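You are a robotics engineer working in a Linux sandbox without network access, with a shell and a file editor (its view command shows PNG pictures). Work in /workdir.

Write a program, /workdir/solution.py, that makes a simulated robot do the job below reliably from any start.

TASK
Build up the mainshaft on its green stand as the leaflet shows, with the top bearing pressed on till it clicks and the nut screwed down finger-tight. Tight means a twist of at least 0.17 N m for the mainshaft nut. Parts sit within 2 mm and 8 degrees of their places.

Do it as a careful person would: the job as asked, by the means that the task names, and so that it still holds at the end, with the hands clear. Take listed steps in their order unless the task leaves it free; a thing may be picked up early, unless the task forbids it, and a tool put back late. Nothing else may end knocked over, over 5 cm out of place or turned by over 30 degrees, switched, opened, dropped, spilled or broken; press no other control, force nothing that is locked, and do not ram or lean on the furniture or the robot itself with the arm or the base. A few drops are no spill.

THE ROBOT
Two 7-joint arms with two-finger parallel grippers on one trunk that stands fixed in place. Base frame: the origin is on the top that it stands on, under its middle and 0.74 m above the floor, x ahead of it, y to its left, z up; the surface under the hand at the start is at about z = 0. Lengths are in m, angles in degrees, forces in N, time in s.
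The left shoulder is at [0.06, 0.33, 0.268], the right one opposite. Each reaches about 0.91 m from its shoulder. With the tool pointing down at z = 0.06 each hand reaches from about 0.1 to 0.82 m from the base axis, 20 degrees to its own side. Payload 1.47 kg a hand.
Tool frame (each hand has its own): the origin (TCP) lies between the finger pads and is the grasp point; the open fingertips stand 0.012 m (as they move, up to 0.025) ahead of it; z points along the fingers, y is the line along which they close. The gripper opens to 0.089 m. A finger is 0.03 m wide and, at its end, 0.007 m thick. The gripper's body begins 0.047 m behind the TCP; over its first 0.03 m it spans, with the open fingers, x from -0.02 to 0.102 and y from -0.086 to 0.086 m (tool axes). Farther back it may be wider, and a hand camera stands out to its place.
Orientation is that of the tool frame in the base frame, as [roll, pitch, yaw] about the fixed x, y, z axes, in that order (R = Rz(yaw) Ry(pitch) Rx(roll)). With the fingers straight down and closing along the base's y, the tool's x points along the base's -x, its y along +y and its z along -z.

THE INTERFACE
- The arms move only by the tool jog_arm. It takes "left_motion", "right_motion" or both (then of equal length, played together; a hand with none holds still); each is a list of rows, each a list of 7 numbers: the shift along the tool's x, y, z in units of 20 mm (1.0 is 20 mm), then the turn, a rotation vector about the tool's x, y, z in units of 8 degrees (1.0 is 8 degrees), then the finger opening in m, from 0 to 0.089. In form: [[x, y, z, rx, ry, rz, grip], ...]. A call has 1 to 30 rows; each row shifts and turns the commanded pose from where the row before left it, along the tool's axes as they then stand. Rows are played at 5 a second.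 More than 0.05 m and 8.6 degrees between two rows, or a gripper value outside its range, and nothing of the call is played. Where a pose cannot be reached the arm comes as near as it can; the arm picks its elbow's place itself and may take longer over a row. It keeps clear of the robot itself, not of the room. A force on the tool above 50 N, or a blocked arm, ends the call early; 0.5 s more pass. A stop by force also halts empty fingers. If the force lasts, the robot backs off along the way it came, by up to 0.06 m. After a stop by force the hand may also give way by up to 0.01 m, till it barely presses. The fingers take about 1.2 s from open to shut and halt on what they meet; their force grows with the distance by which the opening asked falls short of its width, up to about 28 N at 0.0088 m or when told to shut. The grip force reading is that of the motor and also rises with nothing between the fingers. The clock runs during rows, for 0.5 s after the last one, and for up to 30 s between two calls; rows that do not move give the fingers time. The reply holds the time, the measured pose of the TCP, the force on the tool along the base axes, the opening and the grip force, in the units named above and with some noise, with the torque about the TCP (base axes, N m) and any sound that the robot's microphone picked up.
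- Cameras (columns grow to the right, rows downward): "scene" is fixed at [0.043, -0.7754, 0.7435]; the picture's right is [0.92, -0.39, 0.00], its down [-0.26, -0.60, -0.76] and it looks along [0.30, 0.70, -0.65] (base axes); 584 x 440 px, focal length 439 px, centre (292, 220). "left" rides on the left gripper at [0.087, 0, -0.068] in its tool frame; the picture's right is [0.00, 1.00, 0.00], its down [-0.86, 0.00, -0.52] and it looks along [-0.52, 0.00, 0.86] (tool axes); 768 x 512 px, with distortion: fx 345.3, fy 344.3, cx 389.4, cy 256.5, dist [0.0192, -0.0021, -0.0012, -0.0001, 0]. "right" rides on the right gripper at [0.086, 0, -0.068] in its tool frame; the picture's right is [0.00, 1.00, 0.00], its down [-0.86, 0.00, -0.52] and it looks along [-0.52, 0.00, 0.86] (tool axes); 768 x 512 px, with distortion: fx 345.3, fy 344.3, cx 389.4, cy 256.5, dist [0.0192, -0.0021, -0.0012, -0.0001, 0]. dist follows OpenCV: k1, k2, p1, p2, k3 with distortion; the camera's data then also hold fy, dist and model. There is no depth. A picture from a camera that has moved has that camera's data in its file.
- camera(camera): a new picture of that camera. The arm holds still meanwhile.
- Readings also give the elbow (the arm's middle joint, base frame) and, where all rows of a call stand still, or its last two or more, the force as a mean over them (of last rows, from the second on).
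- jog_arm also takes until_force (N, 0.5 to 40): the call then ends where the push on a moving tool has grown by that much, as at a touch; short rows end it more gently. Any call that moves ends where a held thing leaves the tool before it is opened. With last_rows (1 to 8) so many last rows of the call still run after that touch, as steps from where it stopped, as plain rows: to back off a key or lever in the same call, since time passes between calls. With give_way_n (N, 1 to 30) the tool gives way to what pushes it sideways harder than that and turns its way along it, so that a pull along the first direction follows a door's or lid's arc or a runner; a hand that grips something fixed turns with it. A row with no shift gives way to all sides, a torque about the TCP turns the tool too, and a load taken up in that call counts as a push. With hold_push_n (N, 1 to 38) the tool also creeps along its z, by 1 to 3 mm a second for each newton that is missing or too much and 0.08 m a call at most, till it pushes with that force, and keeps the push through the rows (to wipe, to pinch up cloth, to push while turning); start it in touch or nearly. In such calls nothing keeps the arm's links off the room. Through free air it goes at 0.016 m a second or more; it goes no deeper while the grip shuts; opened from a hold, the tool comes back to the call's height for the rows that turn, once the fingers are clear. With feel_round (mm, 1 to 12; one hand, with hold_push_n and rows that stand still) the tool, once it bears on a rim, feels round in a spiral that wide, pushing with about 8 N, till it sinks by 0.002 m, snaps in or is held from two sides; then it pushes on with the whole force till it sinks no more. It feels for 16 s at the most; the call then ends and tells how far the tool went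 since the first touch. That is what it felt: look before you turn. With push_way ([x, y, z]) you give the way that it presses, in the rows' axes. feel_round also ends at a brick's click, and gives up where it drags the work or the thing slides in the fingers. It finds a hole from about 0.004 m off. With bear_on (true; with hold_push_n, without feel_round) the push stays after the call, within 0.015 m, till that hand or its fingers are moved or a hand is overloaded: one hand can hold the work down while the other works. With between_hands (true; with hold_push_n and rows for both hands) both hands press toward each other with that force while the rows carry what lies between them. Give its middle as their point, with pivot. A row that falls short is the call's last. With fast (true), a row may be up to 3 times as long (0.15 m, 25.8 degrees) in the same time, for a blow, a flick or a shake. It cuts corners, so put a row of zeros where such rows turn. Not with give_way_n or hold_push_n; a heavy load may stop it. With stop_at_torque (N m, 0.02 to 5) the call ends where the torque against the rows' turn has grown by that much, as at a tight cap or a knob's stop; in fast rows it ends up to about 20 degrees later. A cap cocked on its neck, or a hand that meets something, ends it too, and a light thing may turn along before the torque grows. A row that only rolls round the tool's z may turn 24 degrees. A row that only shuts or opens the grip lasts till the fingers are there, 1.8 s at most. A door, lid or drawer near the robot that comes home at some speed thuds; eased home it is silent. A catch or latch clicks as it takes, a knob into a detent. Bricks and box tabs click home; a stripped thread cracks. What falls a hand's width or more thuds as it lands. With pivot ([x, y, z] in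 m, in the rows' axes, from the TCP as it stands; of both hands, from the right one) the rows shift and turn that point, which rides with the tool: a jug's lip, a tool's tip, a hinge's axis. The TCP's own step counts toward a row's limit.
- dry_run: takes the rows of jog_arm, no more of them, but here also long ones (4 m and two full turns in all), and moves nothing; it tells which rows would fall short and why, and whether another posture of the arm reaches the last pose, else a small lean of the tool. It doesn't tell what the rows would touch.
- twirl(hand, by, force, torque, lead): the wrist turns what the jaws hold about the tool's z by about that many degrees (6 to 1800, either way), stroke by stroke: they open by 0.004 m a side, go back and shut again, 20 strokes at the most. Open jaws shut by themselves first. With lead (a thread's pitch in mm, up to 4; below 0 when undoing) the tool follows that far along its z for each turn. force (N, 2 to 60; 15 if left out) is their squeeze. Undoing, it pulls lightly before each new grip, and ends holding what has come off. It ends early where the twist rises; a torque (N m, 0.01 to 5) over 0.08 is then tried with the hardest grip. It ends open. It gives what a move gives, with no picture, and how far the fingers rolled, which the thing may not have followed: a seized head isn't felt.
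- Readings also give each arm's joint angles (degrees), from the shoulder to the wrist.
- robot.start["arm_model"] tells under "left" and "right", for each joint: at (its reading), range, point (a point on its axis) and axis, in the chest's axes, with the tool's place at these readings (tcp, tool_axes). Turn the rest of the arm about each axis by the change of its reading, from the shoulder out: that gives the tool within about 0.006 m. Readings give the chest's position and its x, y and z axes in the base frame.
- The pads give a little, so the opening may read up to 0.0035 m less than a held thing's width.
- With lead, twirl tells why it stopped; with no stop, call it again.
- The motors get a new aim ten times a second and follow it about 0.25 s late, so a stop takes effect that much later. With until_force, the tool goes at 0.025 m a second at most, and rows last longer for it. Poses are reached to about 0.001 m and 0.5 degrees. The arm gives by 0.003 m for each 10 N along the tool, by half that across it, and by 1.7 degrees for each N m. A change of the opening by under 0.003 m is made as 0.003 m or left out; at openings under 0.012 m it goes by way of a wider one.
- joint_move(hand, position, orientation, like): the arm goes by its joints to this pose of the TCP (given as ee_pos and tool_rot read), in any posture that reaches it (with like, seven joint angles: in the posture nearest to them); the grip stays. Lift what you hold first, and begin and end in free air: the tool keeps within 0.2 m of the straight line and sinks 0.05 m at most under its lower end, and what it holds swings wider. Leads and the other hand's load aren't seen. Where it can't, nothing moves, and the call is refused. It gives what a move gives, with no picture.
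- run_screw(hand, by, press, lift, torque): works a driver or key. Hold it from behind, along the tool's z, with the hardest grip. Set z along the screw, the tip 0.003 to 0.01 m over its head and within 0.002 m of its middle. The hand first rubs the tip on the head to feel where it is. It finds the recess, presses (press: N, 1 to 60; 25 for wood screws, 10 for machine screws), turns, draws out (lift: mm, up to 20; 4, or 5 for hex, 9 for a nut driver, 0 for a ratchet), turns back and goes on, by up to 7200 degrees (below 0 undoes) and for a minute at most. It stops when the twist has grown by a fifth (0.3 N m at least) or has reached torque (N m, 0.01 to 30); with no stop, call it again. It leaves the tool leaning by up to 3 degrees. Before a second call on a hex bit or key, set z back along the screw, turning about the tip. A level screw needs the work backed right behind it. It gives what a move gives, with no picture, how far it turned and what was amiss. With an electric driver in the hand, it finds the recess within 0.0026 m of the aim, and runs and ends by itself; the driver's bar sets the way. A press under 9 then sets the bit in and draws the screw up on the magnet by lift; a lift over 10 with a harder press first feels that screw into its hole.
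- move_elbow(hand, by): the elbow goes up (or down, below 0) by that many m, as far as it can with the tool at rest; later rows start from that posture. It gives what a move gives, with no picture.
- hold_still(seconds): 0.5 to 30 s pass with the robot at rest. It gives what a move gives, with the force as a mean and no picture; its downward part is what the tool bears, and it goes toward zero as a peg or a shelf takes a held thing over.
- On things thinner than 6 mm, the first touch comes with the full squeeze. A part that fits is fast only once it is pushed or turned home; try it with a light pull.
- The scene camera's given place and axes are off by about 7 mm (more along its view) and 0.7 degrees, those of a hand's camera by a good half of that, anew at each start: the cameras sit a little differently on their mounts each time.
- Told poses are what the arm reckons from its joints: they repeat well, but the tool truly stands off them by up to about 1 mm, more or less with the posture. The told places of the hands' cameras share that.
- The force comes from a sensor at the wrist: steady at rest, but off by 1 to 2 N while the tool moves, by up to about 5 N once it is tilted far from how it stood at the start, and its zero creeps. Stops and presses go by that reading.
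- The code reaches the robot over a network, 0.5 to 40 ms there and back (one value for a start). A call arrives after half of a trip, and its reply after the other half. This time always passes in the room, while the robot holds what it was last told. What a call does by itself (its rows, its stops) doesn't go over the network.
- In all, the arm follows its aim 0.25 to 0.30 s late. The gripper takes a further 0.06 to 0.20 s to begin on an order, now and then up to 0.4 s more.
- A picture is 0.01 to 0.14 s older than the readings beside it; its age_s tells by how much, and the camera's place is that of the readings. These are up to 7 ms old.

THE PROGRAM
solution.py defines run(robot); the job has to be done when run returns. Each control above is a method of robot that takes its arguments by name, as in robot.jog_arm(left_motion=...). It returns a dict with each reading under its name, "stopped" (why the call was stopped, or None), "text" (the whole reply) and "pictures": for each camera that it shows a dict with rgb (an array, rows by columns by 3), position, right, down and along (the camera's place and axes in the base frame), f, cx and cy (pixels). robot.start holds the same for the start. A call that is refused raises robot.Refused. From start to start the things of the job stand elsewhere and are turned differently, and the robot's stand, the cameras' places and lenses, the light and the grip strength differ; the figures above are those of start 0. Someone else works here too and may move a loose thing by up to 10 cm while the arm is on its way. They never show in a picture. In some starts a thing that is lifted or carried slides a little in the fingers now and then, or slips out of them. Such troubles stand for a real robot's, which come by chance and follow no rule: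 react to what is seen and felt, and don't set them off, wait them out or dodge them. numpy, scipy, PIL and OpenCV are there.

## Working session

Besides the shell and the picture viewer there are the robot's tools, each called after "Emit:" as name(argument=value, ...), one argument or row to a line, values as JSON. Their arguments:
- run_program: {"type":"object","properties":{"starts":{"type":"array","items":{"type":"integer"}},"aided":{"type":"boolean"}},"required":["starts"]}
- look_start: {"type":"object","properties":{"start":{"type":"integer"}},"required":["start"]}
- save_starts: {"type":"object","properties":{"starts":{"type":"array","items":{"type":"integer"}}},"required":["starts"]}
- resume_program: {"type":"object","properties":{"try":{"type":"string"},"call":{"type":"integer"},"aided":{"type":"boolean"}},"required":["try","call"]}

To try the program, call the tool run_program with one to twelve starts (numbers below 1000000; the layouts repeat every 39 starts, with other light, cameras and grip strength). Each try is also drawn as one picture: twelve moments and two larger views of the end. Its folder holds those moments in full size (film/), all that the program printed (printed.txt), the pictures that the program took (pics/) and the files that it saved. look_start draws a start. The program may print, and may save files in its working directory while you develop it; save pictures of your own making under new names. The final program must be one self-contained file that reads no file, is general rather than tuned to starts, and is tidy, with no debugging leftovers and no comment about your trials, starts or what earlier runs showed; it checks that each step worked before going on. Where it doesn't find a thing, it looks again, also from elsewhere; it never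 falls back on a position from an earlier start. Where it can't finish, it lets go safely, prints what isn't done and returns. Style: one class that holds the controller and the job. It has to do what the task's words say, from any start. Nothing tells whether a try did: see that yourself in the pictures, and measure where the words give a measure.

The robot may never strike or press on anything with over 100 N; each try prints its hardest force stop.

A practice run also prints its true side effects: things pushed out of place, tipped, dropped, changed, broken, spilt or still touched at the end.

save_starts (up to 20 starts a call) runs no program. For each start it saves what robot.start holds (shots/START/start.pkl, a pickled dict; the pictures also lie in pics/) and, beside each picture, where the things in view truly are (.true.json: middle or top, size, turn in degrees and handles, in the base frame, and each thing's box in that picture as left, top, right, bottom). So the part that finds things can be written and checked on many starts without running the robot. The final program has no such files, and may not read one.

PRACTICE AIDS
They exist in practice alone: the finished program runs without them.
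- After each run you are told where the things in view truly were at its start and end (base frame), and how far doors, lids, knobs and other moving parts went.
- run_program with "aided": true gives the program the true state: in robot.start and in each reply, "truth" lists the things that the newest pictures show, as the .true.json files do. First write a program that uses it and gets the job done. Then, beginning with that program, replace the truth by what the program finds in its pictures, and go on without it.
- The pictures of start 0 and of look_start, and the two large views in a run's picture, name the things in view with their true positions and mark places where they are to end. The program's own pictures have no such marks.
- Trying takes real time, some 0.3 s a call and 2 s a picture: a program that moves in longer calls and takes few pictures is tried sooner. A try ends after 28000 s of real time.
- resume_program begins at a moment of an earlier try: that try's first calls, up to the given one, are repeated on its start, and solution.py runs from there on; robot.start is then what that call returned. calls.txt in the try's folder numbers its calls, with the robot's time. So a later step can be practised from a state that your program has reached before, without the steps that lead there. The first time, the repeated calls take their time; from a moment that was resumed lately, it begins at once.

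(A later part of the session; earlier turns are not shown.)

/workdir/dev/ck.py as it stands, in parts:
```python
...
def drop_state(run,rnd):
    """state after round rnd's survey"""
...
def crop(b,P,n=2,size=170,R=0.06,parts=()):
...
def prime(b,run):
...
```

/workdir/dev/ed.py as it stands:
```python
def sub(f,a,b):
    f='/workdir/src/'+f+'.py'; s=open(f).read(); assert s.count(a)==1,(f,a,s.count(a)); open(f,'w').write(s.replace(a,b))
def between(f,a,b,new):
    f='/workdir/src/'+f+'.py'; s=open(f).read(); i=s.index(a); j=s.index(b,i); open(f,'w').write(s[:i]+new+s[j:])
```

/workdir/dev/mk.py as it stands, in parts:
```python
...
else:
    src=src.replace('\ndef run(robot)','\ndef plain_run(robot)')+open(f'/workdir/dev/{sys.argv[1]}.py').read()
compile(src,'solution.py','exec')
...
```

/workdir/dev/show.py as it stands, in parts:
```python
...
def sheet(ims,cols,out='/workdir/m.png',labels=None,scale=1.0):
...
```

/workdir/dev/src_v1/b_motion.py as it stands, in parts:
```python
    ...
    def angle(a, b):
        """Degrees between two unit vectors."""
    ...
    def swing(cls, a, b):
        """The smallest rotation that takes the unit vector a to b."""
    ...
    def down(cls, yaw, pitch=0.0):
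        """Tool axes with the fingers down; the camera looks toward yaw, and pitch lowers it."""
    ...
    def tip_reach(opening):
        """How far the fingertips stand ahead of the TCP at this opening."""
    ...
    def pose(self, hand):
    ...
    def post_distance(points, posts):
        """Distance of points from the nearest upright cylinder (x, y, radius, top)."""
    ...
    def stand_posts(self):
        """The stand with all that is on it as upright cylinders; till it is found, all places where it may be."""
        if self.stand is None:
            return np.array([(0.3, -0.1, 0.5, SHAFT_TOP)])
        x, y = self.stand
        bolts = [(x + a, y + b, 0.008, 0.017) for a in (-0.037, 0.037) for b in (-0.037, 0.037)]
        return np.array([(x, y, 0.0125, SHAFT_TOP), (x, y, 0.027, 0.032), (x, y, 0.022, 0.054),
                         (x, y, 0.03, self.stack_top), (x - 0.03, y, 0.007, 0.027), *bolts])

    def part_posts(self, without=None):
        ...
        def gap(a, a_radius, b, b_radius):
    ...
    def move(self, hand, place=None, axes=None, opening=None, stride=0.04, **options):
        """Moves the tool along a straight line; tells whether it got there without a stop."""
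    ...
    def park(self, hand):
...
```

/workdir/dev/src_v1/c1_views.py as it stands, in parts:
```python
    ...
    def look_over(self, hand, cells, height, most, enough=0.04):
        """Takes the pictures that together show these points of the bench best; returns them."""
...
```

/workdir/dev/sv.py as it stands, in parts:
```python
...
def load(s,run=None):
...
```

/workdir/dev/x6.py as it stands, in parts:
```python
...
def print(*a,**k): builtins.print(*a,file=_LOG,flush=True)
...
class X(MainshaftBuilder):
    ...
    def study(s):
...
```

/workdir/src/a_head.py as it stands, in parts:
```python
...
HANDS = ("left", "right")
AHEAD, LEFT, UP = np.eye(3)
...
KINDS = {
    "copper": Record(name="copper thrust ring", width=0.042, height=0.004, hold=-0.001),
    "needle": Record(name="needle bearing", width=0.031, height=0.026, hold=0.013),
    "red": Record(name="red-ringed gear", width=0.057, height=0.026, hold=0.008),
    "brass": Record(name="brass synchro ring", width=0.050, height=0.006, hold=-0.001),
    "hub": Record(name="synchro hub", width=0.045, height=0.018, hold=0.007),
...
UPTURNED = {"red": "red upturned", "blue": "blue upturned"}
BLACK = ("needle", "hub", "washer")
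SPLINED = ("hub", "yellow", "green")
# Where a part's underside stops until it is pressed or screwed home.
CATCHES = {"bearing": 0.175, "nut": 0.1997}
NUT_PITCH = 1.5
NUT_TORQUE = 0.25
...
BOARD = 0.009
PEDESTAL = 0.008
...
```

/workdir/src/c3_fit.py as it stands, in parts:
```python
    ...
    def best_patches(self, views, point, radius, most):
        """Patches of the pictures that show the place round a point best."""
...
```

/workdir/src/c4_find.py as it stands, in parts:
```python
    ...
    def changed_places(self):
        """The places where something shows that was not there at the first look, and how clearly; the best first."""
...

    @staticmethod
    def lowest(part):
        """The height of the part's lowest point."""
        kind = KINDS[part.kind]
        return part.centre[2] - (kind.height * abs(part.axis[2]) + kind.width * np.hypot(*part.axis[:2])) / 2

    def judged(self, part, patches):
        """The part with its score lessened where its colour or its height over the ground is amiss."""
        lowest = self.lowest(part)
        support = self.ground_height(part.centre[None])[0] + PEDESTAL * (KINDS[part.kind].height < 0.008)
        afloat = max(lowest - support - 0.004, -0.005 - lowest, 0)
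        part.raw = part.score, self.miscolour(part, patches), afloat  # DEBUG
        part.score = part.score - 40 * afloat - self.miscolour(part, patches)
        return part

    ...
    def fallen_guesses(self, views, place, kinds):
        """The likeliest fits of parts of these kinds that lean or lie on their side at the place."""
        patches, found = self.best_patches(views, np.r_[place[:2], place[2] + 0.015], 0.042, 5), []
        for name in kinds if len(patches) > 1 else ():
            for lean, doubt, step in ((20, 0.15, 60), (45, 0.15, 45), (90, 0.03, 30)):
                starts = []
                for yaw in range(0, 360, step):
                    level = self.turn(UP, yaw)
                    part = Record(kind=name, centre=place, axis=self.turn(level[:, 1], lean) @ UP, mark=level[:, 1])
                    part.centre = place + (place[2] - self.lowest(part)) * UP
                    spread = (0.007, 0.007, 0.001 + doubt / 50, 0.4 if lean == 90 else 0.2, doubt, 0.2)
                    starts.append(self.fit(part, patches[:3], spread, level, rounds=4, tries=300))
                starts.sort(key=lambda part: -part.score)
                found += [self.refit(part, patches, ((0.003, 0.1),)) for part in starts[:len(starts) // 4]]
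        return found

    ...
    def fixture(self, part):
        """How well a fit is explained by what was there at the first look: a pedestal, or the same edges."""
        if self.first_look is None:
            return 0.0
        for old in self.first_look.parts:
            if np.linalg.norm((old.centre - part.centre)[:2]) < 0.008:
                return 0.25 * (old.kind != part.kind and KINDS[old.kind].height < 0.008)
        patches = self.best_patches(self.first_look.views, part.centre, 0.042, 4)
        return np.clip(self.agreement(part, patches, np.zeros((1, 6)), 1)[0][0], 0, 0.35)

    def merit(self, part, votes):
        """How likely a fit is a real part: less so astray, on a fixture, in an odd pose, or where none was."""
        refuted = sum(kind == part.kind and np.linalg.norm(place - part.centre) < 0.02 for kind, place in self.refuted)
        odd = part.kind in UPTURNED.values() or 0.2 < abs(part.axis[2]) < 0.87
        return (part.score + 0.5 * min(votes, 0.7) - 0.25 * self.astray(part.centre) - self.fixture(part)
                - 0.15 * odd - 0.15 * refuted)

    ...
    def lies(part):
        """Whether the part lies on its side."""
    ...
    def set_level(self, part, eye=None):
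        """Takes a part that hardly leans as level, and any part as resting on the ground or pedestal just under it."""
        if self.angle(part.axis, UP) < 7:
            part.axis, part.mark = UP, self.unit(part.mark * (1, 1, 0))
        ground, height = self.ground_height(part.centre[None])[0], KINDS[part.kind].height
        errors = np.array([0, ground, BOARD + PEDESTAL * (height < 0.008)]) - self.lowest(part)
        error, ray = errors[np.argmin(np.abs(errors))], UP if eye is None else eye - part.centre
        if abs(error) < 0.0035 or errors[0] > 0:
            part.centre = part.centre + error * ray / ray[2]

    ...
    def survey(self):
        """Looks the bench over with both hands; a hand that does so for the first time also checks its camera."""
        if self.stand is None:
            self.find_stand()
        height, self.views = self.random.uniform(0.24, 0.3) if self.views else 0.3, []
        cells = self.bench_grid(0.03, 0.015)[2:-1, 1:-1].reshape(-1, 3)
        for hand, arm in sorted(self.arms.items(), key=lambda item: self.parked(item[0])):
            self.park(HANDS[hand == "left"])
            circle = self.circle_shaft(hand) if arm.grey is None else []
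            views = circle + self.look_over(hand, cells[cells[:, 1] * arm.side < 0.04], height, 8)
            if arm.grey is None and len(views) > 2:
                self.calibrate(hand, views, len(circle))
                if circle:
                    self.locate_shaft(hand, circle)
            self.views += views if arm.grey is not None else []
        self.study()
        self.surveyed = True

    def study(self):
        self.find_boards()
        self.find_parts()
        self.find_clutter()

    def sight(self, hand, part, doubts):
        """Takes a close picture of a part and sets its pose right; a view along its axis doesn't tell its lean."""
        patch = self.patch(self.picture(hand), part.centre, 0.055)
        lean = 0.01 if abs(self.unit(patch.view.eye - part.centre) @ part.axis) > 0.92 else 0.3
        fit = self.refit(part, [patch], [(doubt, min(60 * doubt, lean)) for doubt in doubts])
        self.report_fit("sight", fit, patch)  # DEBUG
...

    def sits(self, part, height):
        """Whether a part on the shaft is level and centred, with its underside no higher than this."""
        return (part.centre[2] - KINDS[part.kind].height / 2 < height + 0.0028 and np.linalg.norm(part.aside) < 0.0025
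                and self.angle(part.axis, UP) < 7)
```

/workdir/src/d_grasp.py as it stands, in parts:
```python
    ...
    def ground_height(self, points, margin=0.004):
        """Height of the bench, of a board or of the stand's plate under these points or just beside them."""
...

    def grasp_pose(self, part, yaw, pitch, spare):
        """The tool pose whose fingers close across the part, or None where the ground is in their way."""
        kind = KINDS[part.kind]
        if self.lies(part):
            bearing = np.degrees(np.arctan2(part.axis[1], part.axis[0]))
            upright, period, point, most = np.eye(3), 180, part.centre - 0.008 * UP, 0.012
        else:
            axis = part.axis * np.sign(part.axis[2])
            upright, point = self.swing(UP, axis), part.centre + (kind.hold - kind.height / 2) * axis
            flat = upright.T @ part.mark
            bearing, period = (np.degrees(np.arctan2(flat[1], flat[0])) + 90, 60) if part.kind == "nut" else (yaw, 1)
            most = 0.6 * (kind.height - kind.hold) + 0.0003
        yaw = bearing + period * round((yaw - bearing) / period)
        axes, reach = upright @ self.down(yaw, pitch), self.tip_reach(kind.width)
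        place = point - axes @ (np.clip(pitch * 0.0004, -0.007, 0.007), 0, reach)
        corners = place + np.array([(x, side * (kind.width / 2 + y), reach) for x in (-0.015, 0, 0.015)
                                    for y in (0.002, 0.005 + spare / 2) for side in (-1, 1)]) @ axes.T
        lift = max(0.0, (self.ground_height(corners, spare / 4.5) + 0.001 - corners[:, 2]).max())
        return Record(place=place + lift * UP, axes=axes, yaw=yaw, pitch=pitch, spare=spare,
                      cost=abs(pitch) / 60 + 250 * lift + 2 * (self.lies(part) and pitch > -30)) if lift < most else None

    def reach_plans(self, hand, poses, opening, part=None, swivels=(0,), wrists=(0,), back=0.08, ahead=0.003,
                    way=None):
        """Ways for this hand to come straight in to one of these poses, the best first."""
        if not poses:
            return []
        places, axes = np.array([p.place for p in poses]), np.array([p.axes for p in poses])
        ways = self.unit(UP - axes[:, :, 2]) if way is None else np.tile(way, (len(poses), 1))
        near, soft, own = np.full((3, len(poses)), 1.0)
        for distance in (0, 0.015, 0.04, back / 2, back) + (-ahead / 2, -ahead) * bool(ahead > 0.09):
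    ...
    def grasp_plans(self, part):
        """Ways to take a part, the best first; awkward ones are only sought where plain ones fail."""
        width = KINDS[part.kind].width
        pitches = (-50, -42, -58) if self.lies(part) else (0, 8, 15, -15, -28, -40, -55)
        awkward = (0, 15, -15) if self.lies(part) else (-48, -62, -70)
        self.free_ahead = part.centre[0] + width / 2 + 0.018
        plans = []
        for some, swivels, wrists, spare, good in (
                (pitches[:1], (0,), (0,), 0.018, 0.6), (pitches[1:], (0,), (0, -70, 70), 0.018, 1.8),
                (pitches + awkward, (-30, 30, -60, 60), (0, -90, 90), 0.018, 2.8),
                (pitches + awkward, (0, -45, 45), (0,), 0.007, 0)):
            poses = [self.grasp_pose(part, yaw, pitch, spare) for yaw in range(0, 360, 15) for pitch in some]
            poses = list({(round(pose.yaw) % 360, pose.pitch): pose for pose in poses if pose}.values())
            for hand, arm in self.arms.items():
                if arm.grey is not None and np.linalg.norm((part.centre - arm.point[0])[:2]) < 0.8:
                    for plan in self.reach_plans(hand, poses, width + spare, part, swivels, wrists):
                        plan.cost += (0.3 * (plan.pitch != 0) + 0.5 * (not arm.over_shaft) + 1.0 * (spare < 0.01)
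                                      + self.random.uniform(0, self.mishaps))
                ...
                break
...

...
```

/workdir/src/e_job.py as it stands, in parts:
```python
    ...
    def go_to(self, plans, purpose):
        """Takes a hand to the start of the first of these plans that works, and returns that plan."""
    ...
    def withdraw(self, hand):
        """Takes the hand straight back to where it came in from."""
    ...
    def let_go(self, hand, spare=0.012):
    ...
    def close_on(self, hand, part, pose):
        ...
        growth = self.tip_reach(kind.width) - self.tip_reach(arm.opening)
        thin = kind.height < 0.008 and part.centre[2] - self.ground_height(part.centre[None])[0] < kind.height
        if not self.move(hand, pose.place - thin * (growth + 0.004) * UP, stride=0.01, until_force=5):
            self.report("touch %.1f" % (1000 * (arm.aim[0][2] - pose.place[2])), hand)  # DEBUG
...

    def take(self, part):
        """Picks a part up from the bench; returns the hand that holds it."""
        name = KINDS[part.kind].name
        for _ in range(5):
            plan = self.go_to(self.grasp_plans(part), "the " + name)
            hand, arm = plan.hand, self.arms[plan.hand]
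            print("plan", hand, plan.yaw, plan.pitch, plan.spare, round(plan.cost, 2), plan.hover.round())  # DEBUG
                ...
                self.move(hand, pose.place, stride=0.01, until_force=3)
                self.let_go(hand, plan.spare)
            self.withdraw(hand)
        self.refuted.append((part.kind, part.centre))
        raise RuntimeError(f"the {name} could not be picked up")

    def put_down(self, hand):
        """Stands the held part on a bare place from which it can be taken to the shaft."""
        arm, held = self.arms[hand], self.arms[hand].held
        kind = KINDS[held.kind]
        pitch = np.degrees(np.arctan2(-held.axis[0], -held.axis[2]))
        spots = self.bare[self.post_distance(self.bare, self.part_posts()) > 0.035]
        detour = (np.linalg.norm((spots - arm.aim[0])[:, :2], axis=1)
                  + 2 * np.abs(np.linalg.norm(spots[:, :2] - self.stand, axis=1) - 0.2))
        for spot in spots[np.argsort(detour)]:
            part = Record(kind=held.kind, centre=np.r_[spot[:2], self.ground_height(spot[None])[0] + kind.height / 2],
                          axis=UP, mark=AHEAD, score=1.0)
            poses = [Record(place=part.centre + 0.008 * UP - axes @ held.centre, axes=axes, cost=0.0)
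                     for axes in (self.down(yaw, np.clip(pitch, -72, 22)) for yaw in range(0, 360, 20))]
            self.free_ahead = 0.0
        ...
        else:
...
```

```bash
cd /workdir/dev; cat > /tmp/p1.py <<'EOF'
import sys; sys.path.insert(0,'/workdir/dev')
from ed import *
between('d_grasp','    def grasp_pose','    def reach_plans','''    def grasp_pose(self, part, yaw, pitch, spare):
        """The tool pose whose fingers close across the part, or None where the ground is in their way.

        Where a board's edge leaves too little room, they take it nearer to their lower corners.
        """
        kind = KINDS[part.kind]
        if self.lies(part):
            bearing = np.degrees(np.arctan2(part.axis[1], part.axis[0]))
            upright, period, point, most = np.eye(3), 180, part.centre - 0.008 * UP, 0.012
            cost = 0.8 if pitch < -30 else 2.5 - pitch / 50
        else:
            axis = part.axis * np.sign(part.axis[2])
            upright, point = self.swing(UP, axis), part.centre + (kind.hold - kind.height / 2) * axis
            flat = upright.T @ part.mark
            bearing, period = (np.degrees(np.arctan2(flat[1], flat[0])) + 90, 60) if part.kind == "nut" else (yaw, 1)
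            most, cost = 0.6 * (kind.height - kind.hold) + 0.0003, abs(pitch) / 60
        yaw = bearing + period * round((yaw - bearing) / period)
        axes, reach, poses = upright @ self.down(yaw, pitch), self.tip_reach(kind.width), []
        tips = np.array([(x, side * (kind.width / 2 + y), reach) for x in np.linspace(-0.015, 0.015, 7)
                         for y in (0.002, 0.005 + spare / 2) for side in (-1, 1)]) @ axes.T
        for shift, margin, extra in ((0.007, 0.004, 0), (0.012, 0.001, 0.8 if self.thin(part) else 2)):
            place = point - axes @ (shift * np.clip(pitch / 17.5, -1, 1), 0, reach)
            lift = max(0.0, (self.ground_height(place + tips, margin) + 0.001 - (place + tips)[:, 2]).max())
            if lift < most:
                poses.append(Record(place=place + lift * UP, axes=axes, yaw=yaw, pitch=pitch, spare=spare,
                                    cost=cost + extra + 250 * lift))
        return min(poses, key=lambda pose: pose.cost, default=None)

''')
sub('d_grasp','awkward = (0, 15, -15) if self.lies(part) else (-48, -62, -70)','awkward = (0, 15, -15) if self.lies(part) else (-48, -62, -70, 25, 35)')
sub('b_motion','''                         (x, y, 0.03, self.stack_top), (x - 0.03, y, 0.007, 0.027), *bolts])''','''                         (x, y, 0.03, min(self.stack_top, 0.127)), (x, y, 0.024, self.stack_top),
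                         (x - 0.03, y, 0.007, 0.027), *bolts])''')
sub('c4_find','''    @staticmethod
    def stands_apart''','''    @staticmethod
    def thin(part):
        return KINDS[part.kind].height < 0.008

    @staticmethod
    def stands_apart''')
sub('c4_find','PEDESTAL * (KINDS[part.kind].height < 0.008)','PEDESTAL * self.thin(part)')
sub('c4_find','(old.kind != part.kind and KINDS[old.kind].height < 0.008)','(old.kind != part.kind and self.thin(old))')
sub('c4_find','''        ground, height = self.ground_height(part.centre[None])[0], KINDS[part.kind].height
        errors = np.array([0, ground, BOARD + PEDESTAL * (height < 0.008)]) - self.lowest(part)''','''        ground = self.ground_height(part.centre[None])[0]
        errors = np.array([0, ground, BOARD + PEDESTAL * self.thin(part)]) - self.lowest(part)''')
EOF
python /tmp/p1.py; cat mk.py; cat offline.py | head -40; python - <<'EOF'
import pickle,glob
for r in sorted(glob.glob('/workdir/runs/047_*')):
    for f in sorted(glob.glob(r+'/sv[123].pkl')):
        S=pickle.load(open(f,'rb'))
        print(r[-4:],f[-5],[(t[0],round(t[2])) for t in S['truth'] if t[2]>4])
EOF
```

```text
import sys,os,re
src=''.join(open(f'/workdir/src/{f}').read() for f in sorted(os.listdir('/workdir/src')) if f.endswith('.py'))
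if sys.argv[1]=='final':
    src=''.join(l for l in src.splitlines(True) if '# DEBUG' not in l)
else:
    src=src.replace('\ndef run(robot)','\ndef plain_run(robot)')+open(f'/workdir/dev/{sys.argv[1]}.py').read()
compile(src,'solution.py','exec')
open('/workdir/solution.py','w').write(src); print(len(src.splitlines()),'lines')
import sys,pickle,types,time; sys.path.insert(0,'/workdir/dev')
import numpy as np
from truth import *
src=''.join(open(f'/workdir/src/{f}').read() for f in sorted(__import__('os').listdir('/workdir/src')) if f.endswith('.py'))
exec(compile(src,'src','exec'),globals())
class Fake:
    class Refused(Exception): pass
    def __init__(s,st): s.start=st
def truth_part(t):
    return Record(kind=SHORT[t['name']],centre=np.array(t['centre']),axis=UP.copy(),mark=np.array([np.cos(np.radians(t['yaw'])),np.sin(np.radians(t['yaw'])),0]),tilt=t['tilt'])
def builder(s):
    b=MainshaftBuilder(Fake(pickle.load(open(f'/workdir/shots/{s%39}/start.pkl','rb'))))
    return b
1001 1 [('copper', 27), ('needle', 22), ('needle', 26), ('yellow', 90), ('washer', 19), ('nut', 90)]
1001 2 [('needle', 22), ('needle', 153), ('yellow', 90), ('washer', 19), ('nut', 90)]
1001 3 []
1005 1 [('needle', 21), ('nut', 90)]
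1005 2 [('needle', 21), ('shift', 11), ('needle', 180), ('washer', 157), ('nut', 90)]
1005 3 [('needle', 90), ('needle', 180), ('blue', 29), ('washer', 180), ('nut', 90)]
1010 1 [('needle', 20), ('blue', 157)]
1010 2 [('copper', 180), ('shift', 90), ('needle', 20), ('blue', 180), ('washer', 25)]
1010 3 [('copper', 180), ('red', 180), ('shift', 90), ('needle', 20), ('blue', 180), ('washer', 180)]
1014 1 [('copper', 16), ('needle', 20), ('red', 8), ('brass', 180), ('shift', 21), ('needle', 160)]
1014 2 [('copper', 14), ('needle', 20), ('brass', 180), ('shift', 11), ('needle', 160), ('washer', 180), ('bearing', 24)]
1014 3 [('copper', 150), ('needle', 20), ('brass', 180), ('hub', 90), ('needle', 160), ('spacer', 180), ('washer', 180), ('bearing', 24)]
1019 1 [('yellow', 90), ('washer', 180)]
1019 2 [('needle', 90), ('needle', 8), ('yellow', 90), ('spacer', 180), ('washer', 180), ('nut', 90)]
1019 3 [('needle', 90), ('brass', 180), ('needle', 8), ('yellow', 90), ('spacer', 180), ('washer', 180), ('bearing', 22), ('nut', 90)]
1023 1 [('shift', 165)]
1023 2 [('hub', 151), ('shift', 165), ('needle', 90)]
1023 3 [('brass', 90), ('hub', 151), ('shift', 165), ('needle', 90), ('yellow', 180), ('spacer', 136)]
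1028 1 [('green', 23), ('needle', 90), ('bearing', 90), ('nut', 90)]
1028 2 [('green', 90), ('needle', 90), ('copper', 180), ('shift', 14), ('needle', 90), ('bearing', 180), ('nut', 90)]
1028 3 [('copper', 180), ('needle', 90), ('shift', 17), ('needle', 90), ('green', 90), ('bearing', 20), ('nut', 90)]
1033 1 [('hub', 22), ('shift', 19), ('yellow', 90), ('green', 20)]
1033 2 [('hub', 22), ('yellow', 90), ('green', 20), ('bearing', 57), ('nut', 155)]
1033 3 [('brass', 90), ('hub', 22), ('yellow', 90), ('green', 20), ('washer', 22), ('bearing', 57), ('nut', 155)]
```

```bash
cd /workdir/dev; cat > /tmp/p2.py <<'EOF'
import sys; sys.path.insert(0,'/workdir/dev')
from ed import *
sub('c4_find','''            for lean, doubt, step in ((20, 0.15, 60), (45, 0.15, 45), (90, 0.03, 30)):''','''            for lean, doubt, step in ((20, 0.15, 60), (45, 0.15, 45), (90, 0.03, 30))[:2 + (name not in TOPPLING)]:''')
sub('c4_find','''        odd = part.kind in UPTURNED.values() or 0.2 < abs(part.axis[2]) < 0.87
''','''        odd = ((part.kind in UPTURNED.values()) + int(0.2 < abs(part.axis[2]) < 0.87)
               + int(self.lies(part) and self.thin(part)))
''')
sub('a_head','''SPLINED = ("hub", "yellow", "green")
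''','''SPLINED = ("hub", "yellow", "green")
# The rings that are too thin to stay on their edge.
TOPPLING = ("copper", "washer")
''')
EOF
python /tmp/p2.py; time python /tmp/e.py
```

```text
(1001, 0, 'washer') [192. -26.   6.] [0.03 0.32 0.95] plans 141 [('left', 90, 35, 0.018, 3.1)] poses 46 {'standB': 25, 'standB+partsB+groundF': 1, 'standB+partsB+groundB': 2, 'standF+groundF': 1, 'standF+partsB+groundB': 2, 'standF': 3, 'standF+bodyB+groundF': 1, 'standF+bodyB+partsB+groundF': 1, 'standF+bodyB+partsB+groundB': 1, 'free': 8, 'bodyB': 1}
(1005, 1, 'copper') [301. -60.  11.] [0. 0. 1.] plans 254 [('left', 90, 15, 0.018, 3.0)] poses 50 {'standF': 19, 'standB': 25, 'free': 6}
(1005, 1, 'washer') [338.  33.   8.] [0.42 0.   0.91] plans 75 [('right', 0, -15, 0.018, 2.4)] poses 25 {'free': 8, 'groundB': 2, 'partsB+groundB': 1, 'partsF+groundB': 2, 'partsF+groundF': 1, 'groundF': 1, 'standF': 2, 'standB': 8}
(1005, 2, 'needle') [ 298. -151.   25.] [ 0.56 -0.83  0.01] plans 0 [] poses 12 {'partsF': 9, 'standB+partsF': 3}
(1010, 1, 'shift') [ 169. -287.   30.] [ 0.73 -0.68  0.  ] plans 15 [('right', 317, -42, 0.018, 2.4)] poses 12 {'free': 7, 'bodyF': 5}
(1014, 1, 'bearing') [300.  59.  16.] [-0.07  0.41  0.91] plans 0 [] poses 103 {'partsF': 34, 'partsF+groundF': 10, 'partsF+groundB': 2, 'standB+partsF': 34, 'partsB+groundB': 5, 'standF+partsF': 14, 'bodyB+partsB+groundB': 2, 'standF': 2}
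(1014, 2, 'hub') [ 328. -149.   32.] [ 0.99 -0.16  0.  ] plans 0 [] poses 12 {'partsF': 12}
(1023, 0, 'washer') [ 245. -394.   11.] [0. 0. 1.] plans 0 [] poses 25 {'standF': 7, 'standB': 18}
(1023, 1, 'needle') [ 45. -49.  16.] [0.79 0.62 0.01] plans 0 [] poses 12 {'bodyF': 12}
(1028, 1, 'copper') [93. 10.  2.] [0. 0. 1.] plans 102 [('right', 195, 15, 0.018, 4.6)] poses 72 {'bodyB': 20, 'bodyB+partsF': 13, 'bodyF': 16, 'bodyF+partsF': 21, 'free': 2}
(1028, 2, 'bearing') [293. 148.  23.] [-0.17 -0.27  0.95] plans 50 [('left', 270, 35, 0.018, 3.9)] poses 240 {'standB+partsF': 50, 'standF+partsF': 28, 'standB': 97, 'standF': 35, 'partsF': 6, 'standB+bodyB': 2, 'standF+bodyB': 4, 'standF+bodyB+partsF': 5, 'standF+partsF+groundF': 1, 'standF+bodyB+partsB+groundF': 1, 'standF+bodyB+partsB': 2, 'standF+bodyB+partsB+groundB': 1, 'standF+partsB': 1, 'standF+partsB+groundB': 2, 'standF+groundB': 1, 'standB+partsB': 1, 'standB+partsB+groundB': 1, 'standF+partsB+groundF': 1, 'standF+groundF': 1}
(1033, 0, 'copper') [ 250. -204.   11.] [0. 0. 1.] plans 112 [('right', 150, 0, 0.018, 0.9)] poses 72 {'partsF': 42, 'free': 30}
(1033, 1, 'nut') [ 199. -121.   11.] [-0.    0.4   0.92] plans 37 [('left', 103, 35, 0.007, 4.6)] poses 42 {'standF': 7, 'standB': 20, 'standB+groundF': 1, 'standB+partsB+groundF': 1, 'standF+partsB+groundB': 3, 'standF+partsB+groundF': 1, 'standB+bodyB': 2, 'standF+bodyB+groundF': 1, 'standF+bodyB+partsB+groundF': 2, 'free': 4}
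(1033, 2, 'washer') [225.  20.   7.] [-0.02 -0.36  0.93] plans 46 [('right', 270, 35, 0.018, 4.9)] poses 32 {'standB+partsB': 1, 'standB': 20, 'free': 2, 'standF+partsB+groundF': 1, 'standF+bodyB+partsB+groundB': 2, 'standB+partsB+groundF': 1, 'standB+partsB+groundB': 4, 'standB+groundF': 1}
real	0m13.586s
user	0m12.465s
sys	0m1.281s
```

```bash
cd /workdir/dev; time python /tmp/f.py
```

```text
1001/0 61s + yellow t90 m0.74 s0.39 t90  PH 
1001/1 72s + yellow t90 m0.75 s0.41 t89  PH 

1005/0 35s - nut t90  PH nut@[ 557. -200.   10.] m0.55 t21
1005/1 38s + nut t90 m0.75 s0.41 t91  PH 
1005/2 53s + nut t90 m0.82 s0.48 t89  PH 
1010/0 29s   PH 
1010/1 61s -- shift t90  PH shift@[278. 409.  31.] m0.54 t94
1010/2 84s - blue t180 m0.99 s0.80 t2  PH red upturned@blue m1.03 t0; blue@[263. 433.  27.] m0.66 t84
1014/0 109s + red t8 m1.08 s0.73 t10; + needle t160 m0.87 s0.61 t20  PH 
1014/1 75s   PH 
1014/2 42s - needle t160  PH 
1019/0 43s + yellow t90 m0.93 s0.58 t90  PH 
1019/1 76s + needle t90 m0.80 s0.49 t91; + yellow t90 m0.92 s0.59 t91; + washer t180 m0.77 s0.46 t10; - nut t90  PH nut@[411. 242.  16.] m0.79 t88
1019/2 128s -- copper t0 m0.81 s0.71 t0; + needle t90 m0.76 s0.43 t91; + brass t0 m0.96 s0.61 t0; - washer t180 m0.90 s0.59 t2; + nut t90 m1.08 s0.84 t98  PH washer@[279. 239.  16.] m0.55 t23; copper@[ 192. -170.   18.] m0.55 t8
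1023/0 55s - copper t1; - shift t165  PH shift@[ 417. -227.   30.] m0.56 t90
1023/1 62s - copper t3  PH 
Still running in the background as job /tmp/bash_jobs.1000/e2507d35ed09 (pid 11529).
```

```bash
cd /workdir/dev; cat /tmp/bash_jobs.1000/e2507d35ed09/stdout | tail -8; cat > /tmp/p3.py <<'EOF'
import sys; sys.path.insert(0,'/workdir/dev')
from ed import *
sub('e_job','''        thin = kind.height < 0.008 and part.centre[2] - self.ground_height(part.centre[None])[0] < kind.height
        if not self.move(hand, pose.place - thin * (growth + 0.004) * UP, stride=0.01, until_force=5):''',
'''        flat = self.thin(part) and self.lowest(part) < self.ground_height(part.centre[None])[0] + 0.003
        if not self.move(hand, pose.place - flat * (growth + 0.004) * UP, stride=0.01, until_force=5):''')
sub('e_job','''        name = KINDS[part.kind].name
        for _ in range(5):
            plan = self.go_to(self.grasp_plans(part), "the " + name)
''','''        name, missed = KINDS[part.kind].name, []
        for _ in range(5):
            plans = self.grasp_plans(part) or self.make_room(part)
            plans.sort(key=lambda plan: plan.cost + sum(abs(plan.axes[:, 1] @ way) > 0.95 for way in missed))
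            plan = self.go_to(plans, "the " + name)
''')
sub('e_job','''                self.let_go(hand, plan.spare)
            self.withdraw(hand)
        self.refuted.append((part.kind, part.centre))
        raise RuntimeError(f"the {name} could not be picked up")
''','''                self.let_go(hand, plan.spare)
            missed += [pose.axes[:, 1]] if pose else []
            self.withdraw(hand)
        self.refuted.append((part.kind, part.centre))
        raise RuntimeError(f"the {name} could not be picked up")

    def make_room(self, part):
        """Moves a part's nearest neighbours away till the fingers can get at it; returns the ways to take it."""
        gaps = self.post_distance(part.centre * (1, 1, 0), self.part_posts()[:, None]) - KINDS[part.kind].width / 2
        for other in [self.parts[i] for i in np.argsort(gaps) if gaps[i] < 0.03 and self.parts[i] is not part]:
            if self.grasp_plans(other):
                self.put_down(self.take(other))
                if plans := self.grasp_plans(part):
                    return plans
        self.refuted.append((part.kind, part.centre))
        return []
''')
sub('e_job','np.clip(pitch, -72, 22)','np.clip(pitch, -60, 22)')
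between('c4_find','    def sits','\n                and self.angle(part.axis, UP) < 7)','''    def sits(self, part, height):
        """Whether a part on the shaft is level and centred, with its underside no higher than this.

        The edges of black parts show less clearly, so that more is allowed for them.
        """
        errors = (part.centre[2] - KINDS[part.kind].height / 2 - height, np.linalg.norm(part.aside),
                  self.angle(part.axis, UP))
        return (np.divide(errors, (0.0028, 0.0025, 7)) < (1.7 if part.kind in BLACK else 1)).all()@@''')
sub('c4_find','''@@
                and self.angle(part.axis, UP) < 7)''','')
EOF
python /tmp/p3.py; python --version; tail -12 ../src/c4_find.py
```

```text
1014/2 42s - needle t160  PH 
1019/0 43s + yellow t90 m0.93 s0.58 t90  PH 
1019/1 76s + needle t90 m0.80 s0.49 t91; + yellow t90 m0.92 s0.59 t91; + washer t180 m0.77 s0.46 t10; - nut t90  PH nut@[411. 242.  16.] m0.79 t88
1019/2 128s -- copper t0 m0.81 s0.71 t0; + needle t90 m0.76 s0.43 t91; + brass t0 m0.96 s0.61 t0; - washer t180 m0.90 s0.59 t2; + nut t90 m1.08 s0.84 t98  PH washer@[279. 239.  16.] m0.55 t23; copper@[ 192. -170.   18.] m0.55 t8
1023/0 55s - copper t1; - shift t165  PH shift@[ 417. -227.   30.] m0.56 t90
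1023/1 62s - copper t3  PH 
1023/2 114s - copper t3 m0.46 s0.30 t8; + brass t90 m0.81 s0.68 t90; + needle t90 m0.79 s0.44 t93; + spacer t136 m0.65 s0.55 t45  PH copper@[ 398. -639.   26.] m0.56 t76
1028/0 88s + nut t90 m0.74 s0.47 t90  PH 
Python 3.13.15
        best = max(fits, key=lambda fit: fit.score + 0.04 * (fit is fits[0]))
        for view in views: self.report_fit("on shaft %.1f %.1f/%.2f" % (1000 * (best.centre[2] - kind.height / 2 - seat), 1000 * np.linalg.norm(best.aside), fits[0].score), best, self.patch(view, best.centre, 0.04))  # DEBUG
        return best

    def sits(self, part, height):
        """Whether a part on the shaft is level and centred, with its underside no higher than this.

        The edges of black parts show less clearly, so that more is allowed for them.
        """
        errors = (part.centre[2] - KINDS[part.kind].height / 2 - height, np.linalg.norm(part.aside),
                  self.angle(part.axis, UP))
        return (np.divide(errors, (0.0028, 0.0025, 7)) < (1.7 if part.kind in BLACK else 1)).all()
```

```bash
cd /workdir/dev; cat > /tmp/p4.py <<'EOF'
import sys; sys.path.insert(0,'/workdir/dev')
from ed import *
between('e_job','        gaps = self.post_distance(part.centre * (1, 1, 0)','                self.put_down(self.take(other))','''        def gap(other):
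            widths = KINDS[part.kind].width + KINDS[other.kind].width
            return np.linalg.norm((other.centre - part.centre)[:2]) - widths / 2

        for other in sorted(self.parts, key=gap):
            if other is not part and gap(other) < 0.03 and self.grasp_plans(other):
''')
EOF
python /tmp/p4.py; sleep 200; cat /tmp/bash_jobs.1000/e2507d35ed09/stdout | tail -6
```

```text
1028/0 88s + nut t90 m0.74 s0.47 t90  PH 
1028/1 84s + green t90 m0.94 s0.60 t89; - nut t90  PH nut@[ 446. -217.   21.] m0.65 t85
1028/2 99s + needle t90 m0.81 s0.48 t90; + green t90 m0.81 s0.47 t90; - nut t90 m0.55 s0.20 t20  PH nut@[410. 441.  13.] m0.65 t82; washer@[323. 399.  10.] m0.64 t0
1033/0 45s - brass t0  PH brass@[512. 328.  25.] m0.69 t94
1033/1 78s + yellow t90 m0.82 s0.47 t90; - bearing t57  PH bearing@[  68. -229.   24.] m0.58 t95
1033/2 89s - brass t90; + yellow t90 m0.76 s0.41 t90; + bearing t57 m0.88 s0.70 t58  PH 
```

```bash
cd /workdir/dev; cat > /tmp/h.py <<'EOF'
import sys; sys.path.insert(0,'/workdir/dev')
from ck import *
from show import sheet
np.set_printoptions(suppress=True,precision=2,linewidth=200)
ims=[];labs=[]
for n,k,kind in [(1005,0,'nut'),(1019,1,'nut'),(1028,1,'nut'),(1028,2,'nut'),(1010,1,'shift'),(1023,0,'copper'),(1023,0,'shift'),(1033,0,'brass'),(1033,1,'bearing'),(1014,2,'needle')]:
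    run='047_start%d'%n; b=drop_state(run,k); prime(b,run)
    T=[t for t in b.truth if t[0]==kind]; t=max(T,key=lambda t:min(t[2],180-t[2]) if kind!='brass' else -t[1][2])
    C=b.changed_places(); d=[np.linalg.norm((p-t[1])[:2]) for p,v in C]; i=int(np.argmin(d))
    pt=b.best_patches(b.views,t[1],0.042,5)
    print(n,k,kind,(t[1]*1000).round(),'rel',((t[1][:2]-b.stand)*1000).round(),'rank',i,'of',len(C),'d %.0f'%(d[i]*1000),'v %.2f'%C[i][1],'patches',len(pt))
    c=crop(b,t[1],3,150,0.06)
    c+= [np.zeros_like(c[0])]*(3-len(c)); ims+=c; labs+=['%d/%d %s'%(n,k,kind),'','']
sheet(ims,9,labels=labs)
EOF
python /tmp/h.py; cat show.py | head -20
```

```text
1005 0 nut [  64. -176.   12.] rel [-217. -176.] rank 5 of 94 d 5 v 2.20 patches 1
1019 1 nut [58. 26. 12.] rel [-173.   76.] rank 2 of 93 d 6 v 2.67 patches 1
1028 1 nut [292. 175.  12.] rel [11. 75.] rank 9 of 77 d 21 v 1.79 patches 5
1028 2 nut [299. 176.  12.] rel [18. 76.] rank 8 of 91 d 13 v 2.67 patches 2
1010 1 shift [ 170. -287.   30.] rel [-110. -287.] rank 25 of 102 d 21 v 1.16 patches 5
1023 0 copper [ 195. -479.   19.] rel [ -35. -128.] rank 6 of 81 d 2 v 2.45 patches 1
1023 0 shift [ 181. -495.   28.] rel [ -49. -144.] rank 10 of 81 d 15 v 2.04 patches 1
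1033 0 brass [194.  70.  20.] rel [-36. 121.] rank 34 of 75 d 14 v 0.41 patches 4
1033 1 bearing [193. 166.  31.] rel [-37. 217.] rank 3 of 85 d 34 v 2.77 patches 2
1014 2 needle [191. 269.  17.] rel [-90. 270.] rank 33 of 85 d 16 v 0.66 patches 3
import numpy as np, cv2
def sheet(ims,cols,out='/workdir/m.png',labels=None,scale=1.0):
    ims=[cv2.resize(i,None,fx=scale,fy=scale,interpolation=cv2.INTER_AREA if scale<1 else cv2.INTER_CUBIC) if scale!=1 else i.copy() for i in ims]
    H=max(i.shape[0] for i in ims);W=max(i.shape[1] for i in ims)
    m=np.zeros((H*((len(ims)+cols-1)//cols),W*cols,3),np.uint8)
    for k,i in enumerate(ims):
        if i.ndim==2: i=np.dstack([i]*3)
        i=np.ascontiguousarray(np.clip(i,0,255).astype(np.uint8))
        if labels:
            for n,t in enumerate(str(labels[k]).split('\n')):
                cv2.putText(i,t,(2,11+11*n),0,0.38,(0,0,0),3); cv2.putText(i,t,(2,11+11*n),0,0.38,(255,255,0),1)
        m[k//cols*H:k//cols*H+i.shape[0],k%cols*W:k%cols*W+i.shape[1]]=i
    cv2.imwrite(out,m[...,::-1])
```

View /workdir/m.png

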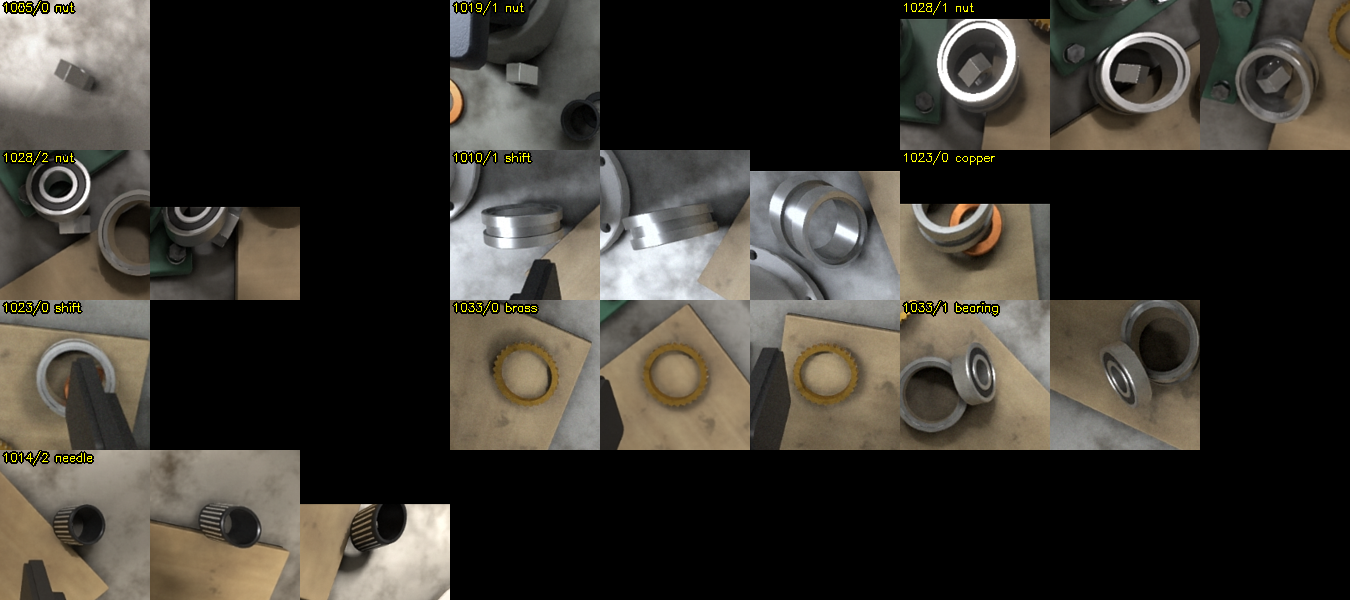

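```bash
cd /workdir; cat src/c1_views.py
```

```text
    # ------------------------------------------------------------------ pictures

    def blockers(self, hand, q):
        """Middles and radii of the balls that can hide the bench from this hand's camera."""
        fixed = [(x, y, z, radius * 1.05) for x, y, radius, top in (*self.body_posts(), *self.stand_posts())
                 if radius < 0.1 for z in np.arange(0, top - 0.6 * radius, radius)]
        fixed += [(-0.005 - 0.22 * rise, 0, 0.1 + rise, 0.027) for rise in np.arange(0, 0.4, 0.03)]
        middles, radii = [np.tile(np.array(fixed)[:, :3], (len(q), 1, 1))], [np.array(fixed)[:, 3]]
        for name, arm in self.arms.items():
            points, about, tcp, axes = self.chain(name, q if name == hand else np.tile(self.joints(name), (len(q), 1)))
            links, links_r = self.link_balls(name, points, about, NEAR_BALLS + ELBOW_BALLS + FAR_BALLS)
            fist, fist_r = self.hand_balls(name, tcp, axes, arm.opening)
            kept = (np.linalg.norm(fist[0] - tcp[0] - axes[0] @ LENS, axis=1) > 0.05) | (name != hand)
            middles += [links, fist[:, kept]]
            radii += [links_r, np.maximum(fist_r[kept], 0.004 + fist_r[kept] * 0.9)]
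        return np.concatenate(middles, axis=1), np.concatenate(radii)

    @staticmethod
    def hidden(eye, points, middles, radii):
        """Which of the points lie behind a ball, as seen from the eye."""
        rays, offsets = points - eye, middles - eye
        length = np.linalg.norm(rays, axis=-1, keepdims=True)
        along = (rays / length) @ offsets.T
        return ((along > 0) & (along < length) & ((offsets ** 2).sum(axis=1) - along ** 2 < radii ** 2)).any(axis=-1)

    def picture(self, hand):
        shot = self.robot.camera(camera=hand)["pictures"][hand]
        middles, radii = self.blockers(hand, self.joints(hand)[None])
        view = Record(hand=hand, rgb=np.asarray(shot["rgb"]), blockers=(middles[0], radii),
                      told=(np.array(shot["position"]), np.array([shot["right"], shot["down"], shot["along"]])),
                      focal=np.array([shot["f"], shot["fy"]]), centre=np.array([shot["cx"], shot["cy"]]),
                      dist=np.array(shot["dist"]))
        view.eye, view.axes = self.mounted(view, self.arms[hand].mount)
        return view

    @staticmethod
    def mounted(view, mount):
        """The camera's place and axes, set right by the shift and turn of its mount."""
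        eye, axes = view.told
        return eye + mount[:3] @ axes, Rotation.from_rotvec(mount[3:]).as_matrix() @ axes

    @staticmethod
    def project(view, points):
        """Pixels at which the points show."""
        local = (points - view.eye) @ view.axes.T
        depth = np.maximum(local[..., 2], 1e-3)
        x, y = np.clip(local[..., 0] / depth, -2, 2), np.clip(local[..., 1] / depth, -2, 2)
        k1, k2, p1, p2, k3 = view.dist
        square = x * x + y * y
        scale = 1 + square * (k1 + square * (k2 + square * k3))
        return view.centre + view.focal * np.stack([x * scale + 2 * p1 * x * y + p2 * (square + 2 * x * x),
                                                    y * scale + 2 * p2 * x * y + p1 * (square + 2 * y * y)], axis=-1)

    @staticmethod
    def rays(view, pixels):
        """Unit rays through these pixels, in the camera's axes."""
        matrix = np.array([[view.focal[0], 0, view.centre[0]], [0, view.focal[1], view.centre[1]], [0, 0, 1]])
        flat = cv2.undistortPoints(np.reshape(pixels, (-1, 1, 2)).astype(float), matrix, view.dist)[:, 0]
        return np.c_[flat, np.ones(len(flat))] / np.sqrt(1 + (flat ** 2).sum(axis=1, keepdims=True))

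    @staticmethod
    def sample(image, pixels):
        """The image's values at these pixels."""
        count = pixels.size // 2
        padded = np.zeros((count // 256 + 1, 256, 2), np.float32)
        padded.reshape(-1, 2)[:count] = pixels.reshape(-1, 2)
        values = cv2.remap(image, padded, None, cv2.INTER_LINEAR, borderMode=cv2.BORDER_REPLICATE)
        return values.reshape(-1, *image.shape[2:])[:count].reshape(*pixels.shape[:-1], *image.shape[2:])

    def shows(self, view, points):
        """Which of the points are in the picture, with nothing of the robot or the stand before them."""
        pixels = self.project(view, points)
        inside = ((pixels > 3) & (pixels < np.array(view.rgb.shape[1::-1]) - 4)).all(axis=-1)
        return inside & ~self.hidden(view.eye, points, *view.blockers)

    @staticmethod
    def grid(low, high, step, height):
        """Points of a level grid; rows run along x, columns along y."""
        x, y = np.meshgrid(np.arange(low[0], high[0], step), np.arange(low[1], high[1], step), indexing="ij")
        return np.stack([x, y, np.full(x.shape, float(height))], axis=-1)

    def from_above(self, view, image, points):
        """The image as it lies on a level grid, and where the grid is in sight."""
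        coarse = self.shows(view, points[::4, ::4]).astype(np.uint8)
        seen = cv2.erode(coarse, np.ones((2, 2), np.uint8), anchor=(0, 0)).repeat(4, axis=0).repeat(4, axis=1)
        return self.sample(image, self.project(view, points)), seen[:len(points), :points.shape[1]] > 0

    def look_over(self, hand, cells, height, most, enough=0.04):
        """Takes the pictures that together show these points of the bench best; returns them."""
        arm, views = self.arms[hand], []
        spots = self.grid(cells.min(axis=0) - 0.1, cells.max(axis=0) + 0.11, 0.1, height).reshape(-1, 3)
        spots[:, :2] += self.random.uniform(-0.03, 0.03, (len(spots), 2))
        spots = spots[(np.linalg.norm((spots - arm.point[0])[:, :2], axis=1) < 0.55) & (spots[:, 0] > 0)]
        if not len(spots):
            return views
        bearings = np.degrees(np.arctan2(*(spots - arm.point[0])[:, 1::-1].T))
        axes = np.array([self.down(bearing + yaw, pitch) for bearing in bearings
                         for yaw, pitch in ((180, -25), (180, 0), (90, -20), (-90, -20), (30, -25), (-30, -25))])
        q, _ = self.postures(hand, spots.repeat(6, axis=0) - axes @ LENS, axes)
        q = q[(np.abs(q[:, [3, 4, 6]]) < (165, 60, 165)).all(axis=1)]
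        if len(q):
            q = q[self.clearance(hand, q, floor=0.06) > 0.035]
        if not len(q):
            return views
        (middles, radii), (_, _, places, axes) = self.blockers(hand, q), self.chain(hand, q)
        worth = np.zeros((len(q), len(cells)))
        for i, eye in enumerate(places + axes @ LENS):
            local = (cells - eye) @ axes[i] @ GAZE.T
            inside = (np.abs(local[:, :2]) < local[:, 2:] * (1.0, 0.64)).all(axis=1)
            worth[i] = inside * ~self.hidden(eye, cells, middles[i], radii + 0.004) * self.unit(eye - cells)[:, 2] ** 4
        need = np.ones(len(cells))
        while len(views) < most and (worth @ need).max() > enough * len(cells) ** 0.5 * 10:
            best = np.argmax(worth @ need / (1 + np.abs(q - self.joints(hand)).max(axis=1) / 800))
            if self.travel(hand, q[best]):
                views.append(self.picture(hand))
                need *= 1 - 0.85 * worth[best]
            worth[best] = 0
        return views

    # ------------------------------------------------------ the stand and the shaft

    def green_plate(self, view):
        """The place in a picture that is most like the stand's green square, and how like it is."""
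        points = self.grid((0.05, -0.65), (0.48, 0.4), 0.002, 0.01)
        rgb, seen = self.from_above(view, cv2.GaussianBlur(view.rgb.astype(np.float32), (0, 0), 1.2), points)
        seen[[0, -1]] = seen[:, [0, -1]] = False
        red, green, blue = np.moveaxis(rgb + 6, -1, 0)
        mask = ((green > 1.12 * red) & (green > 1.03 * blue)).astype(np.float32)
        inside, outside = mask * seen, np.maximum(mask, ~seen).astype(np.float32)

        def band(image, small, large):
            sums = [cv2.boxFilter(image, -1, (side, side), normalize=False, borderType=cv2.BORDER_REPLICATE)
                    for side in (small, large)]
            return (sums[1] - sums[0]) / (large ** 2 - small ** 2)

        likeness = band(inside, 29, 49) - 2 * band(outside, 53, 63)
        best = np.unravel_index(np.argmax(likeness), likeness.shape)
        return points[best][:2], likeness[best]

    def find_stand(self):
        """Looks for the stand from more and more places, till one picture shows it clearly enough."""
        seen = [(None, 0.0)]
        for attempt in range(5):
            for hand in ("right", "left"):
                middle = np.array([0.27, -self.arms[hand].side * (0.12, 0.33)[attempt % 2]])
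                cells = self.grid(middle - 0.12, middle + 0.13, 0.04, 0).reshape(-1, 3)
                seen += map(self.green_plate, self.look_over(hand, cells, 0.42, 1 + attempt // 2, 0))
                place, likeness = max(seen, key=lambda pair: pair[1])
                if likeness > 0.64 - 0.05 * attempt:
                    self.stand = place
                    return
        raise RuntimeError("the green stand was not found")

    def circle_shaft(self, hand):
        """Pictures of the shaft from all sides, for which only the wrist turns."""
        arm = self.arms[hand]
        arm.shaft = self.stand
        plans = self.shaft_plans(hand, Record(centre=np.zeros(3), axis=-UP), 0.16)
        arm.watch, views = plans[0].hover if len(plans) > 10 else None, []
        for wrist in np.arange(-150, 151, 60) if arm.watch is not None else ():
            if self.travel(hand, np.r_[arm.watch[:6], wrist]):
                views.append(self.picture(hand))
        return views
```

```bash
cd /workdir/dev; cat > /tmp/p5.py <<'EOF'
import sys; sys.path.insert(0,'/workdir/dev')
from ed import *
sub('c4_find','''            self.views += views if arm.grey is not None else []
        self.study()
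        self.surveyed = True
''','''            self.views += views if arm.grey is not None else []
        self.look_closer()
        self.study()
        self.surveyed = True

    def look_closer(self):
        """Takes more pictures of those changed places that only one or two pictures show."""
        for hand in sorted(HANDS, key=self.parked):
            places = [place for place, _ in self.changed_places()[:len(self.needed) + 6]
                      if len(self.best_patches(self.views, place, 0.042, 3)) < 3]
            if places and self.arms[hand].grey is not None:
                self.park(HANDS[hand == "left"])
                self.views += self.look_over(hand, np.array(places), 0.25, 4, 0.015)
''')
EOF
python /tmp/p5.py; cd /workdir; cat dev/x4.py dev/x6_tail.py > dev/x6.py; python dev/mk.py x6
```

```text
1931 lines
```

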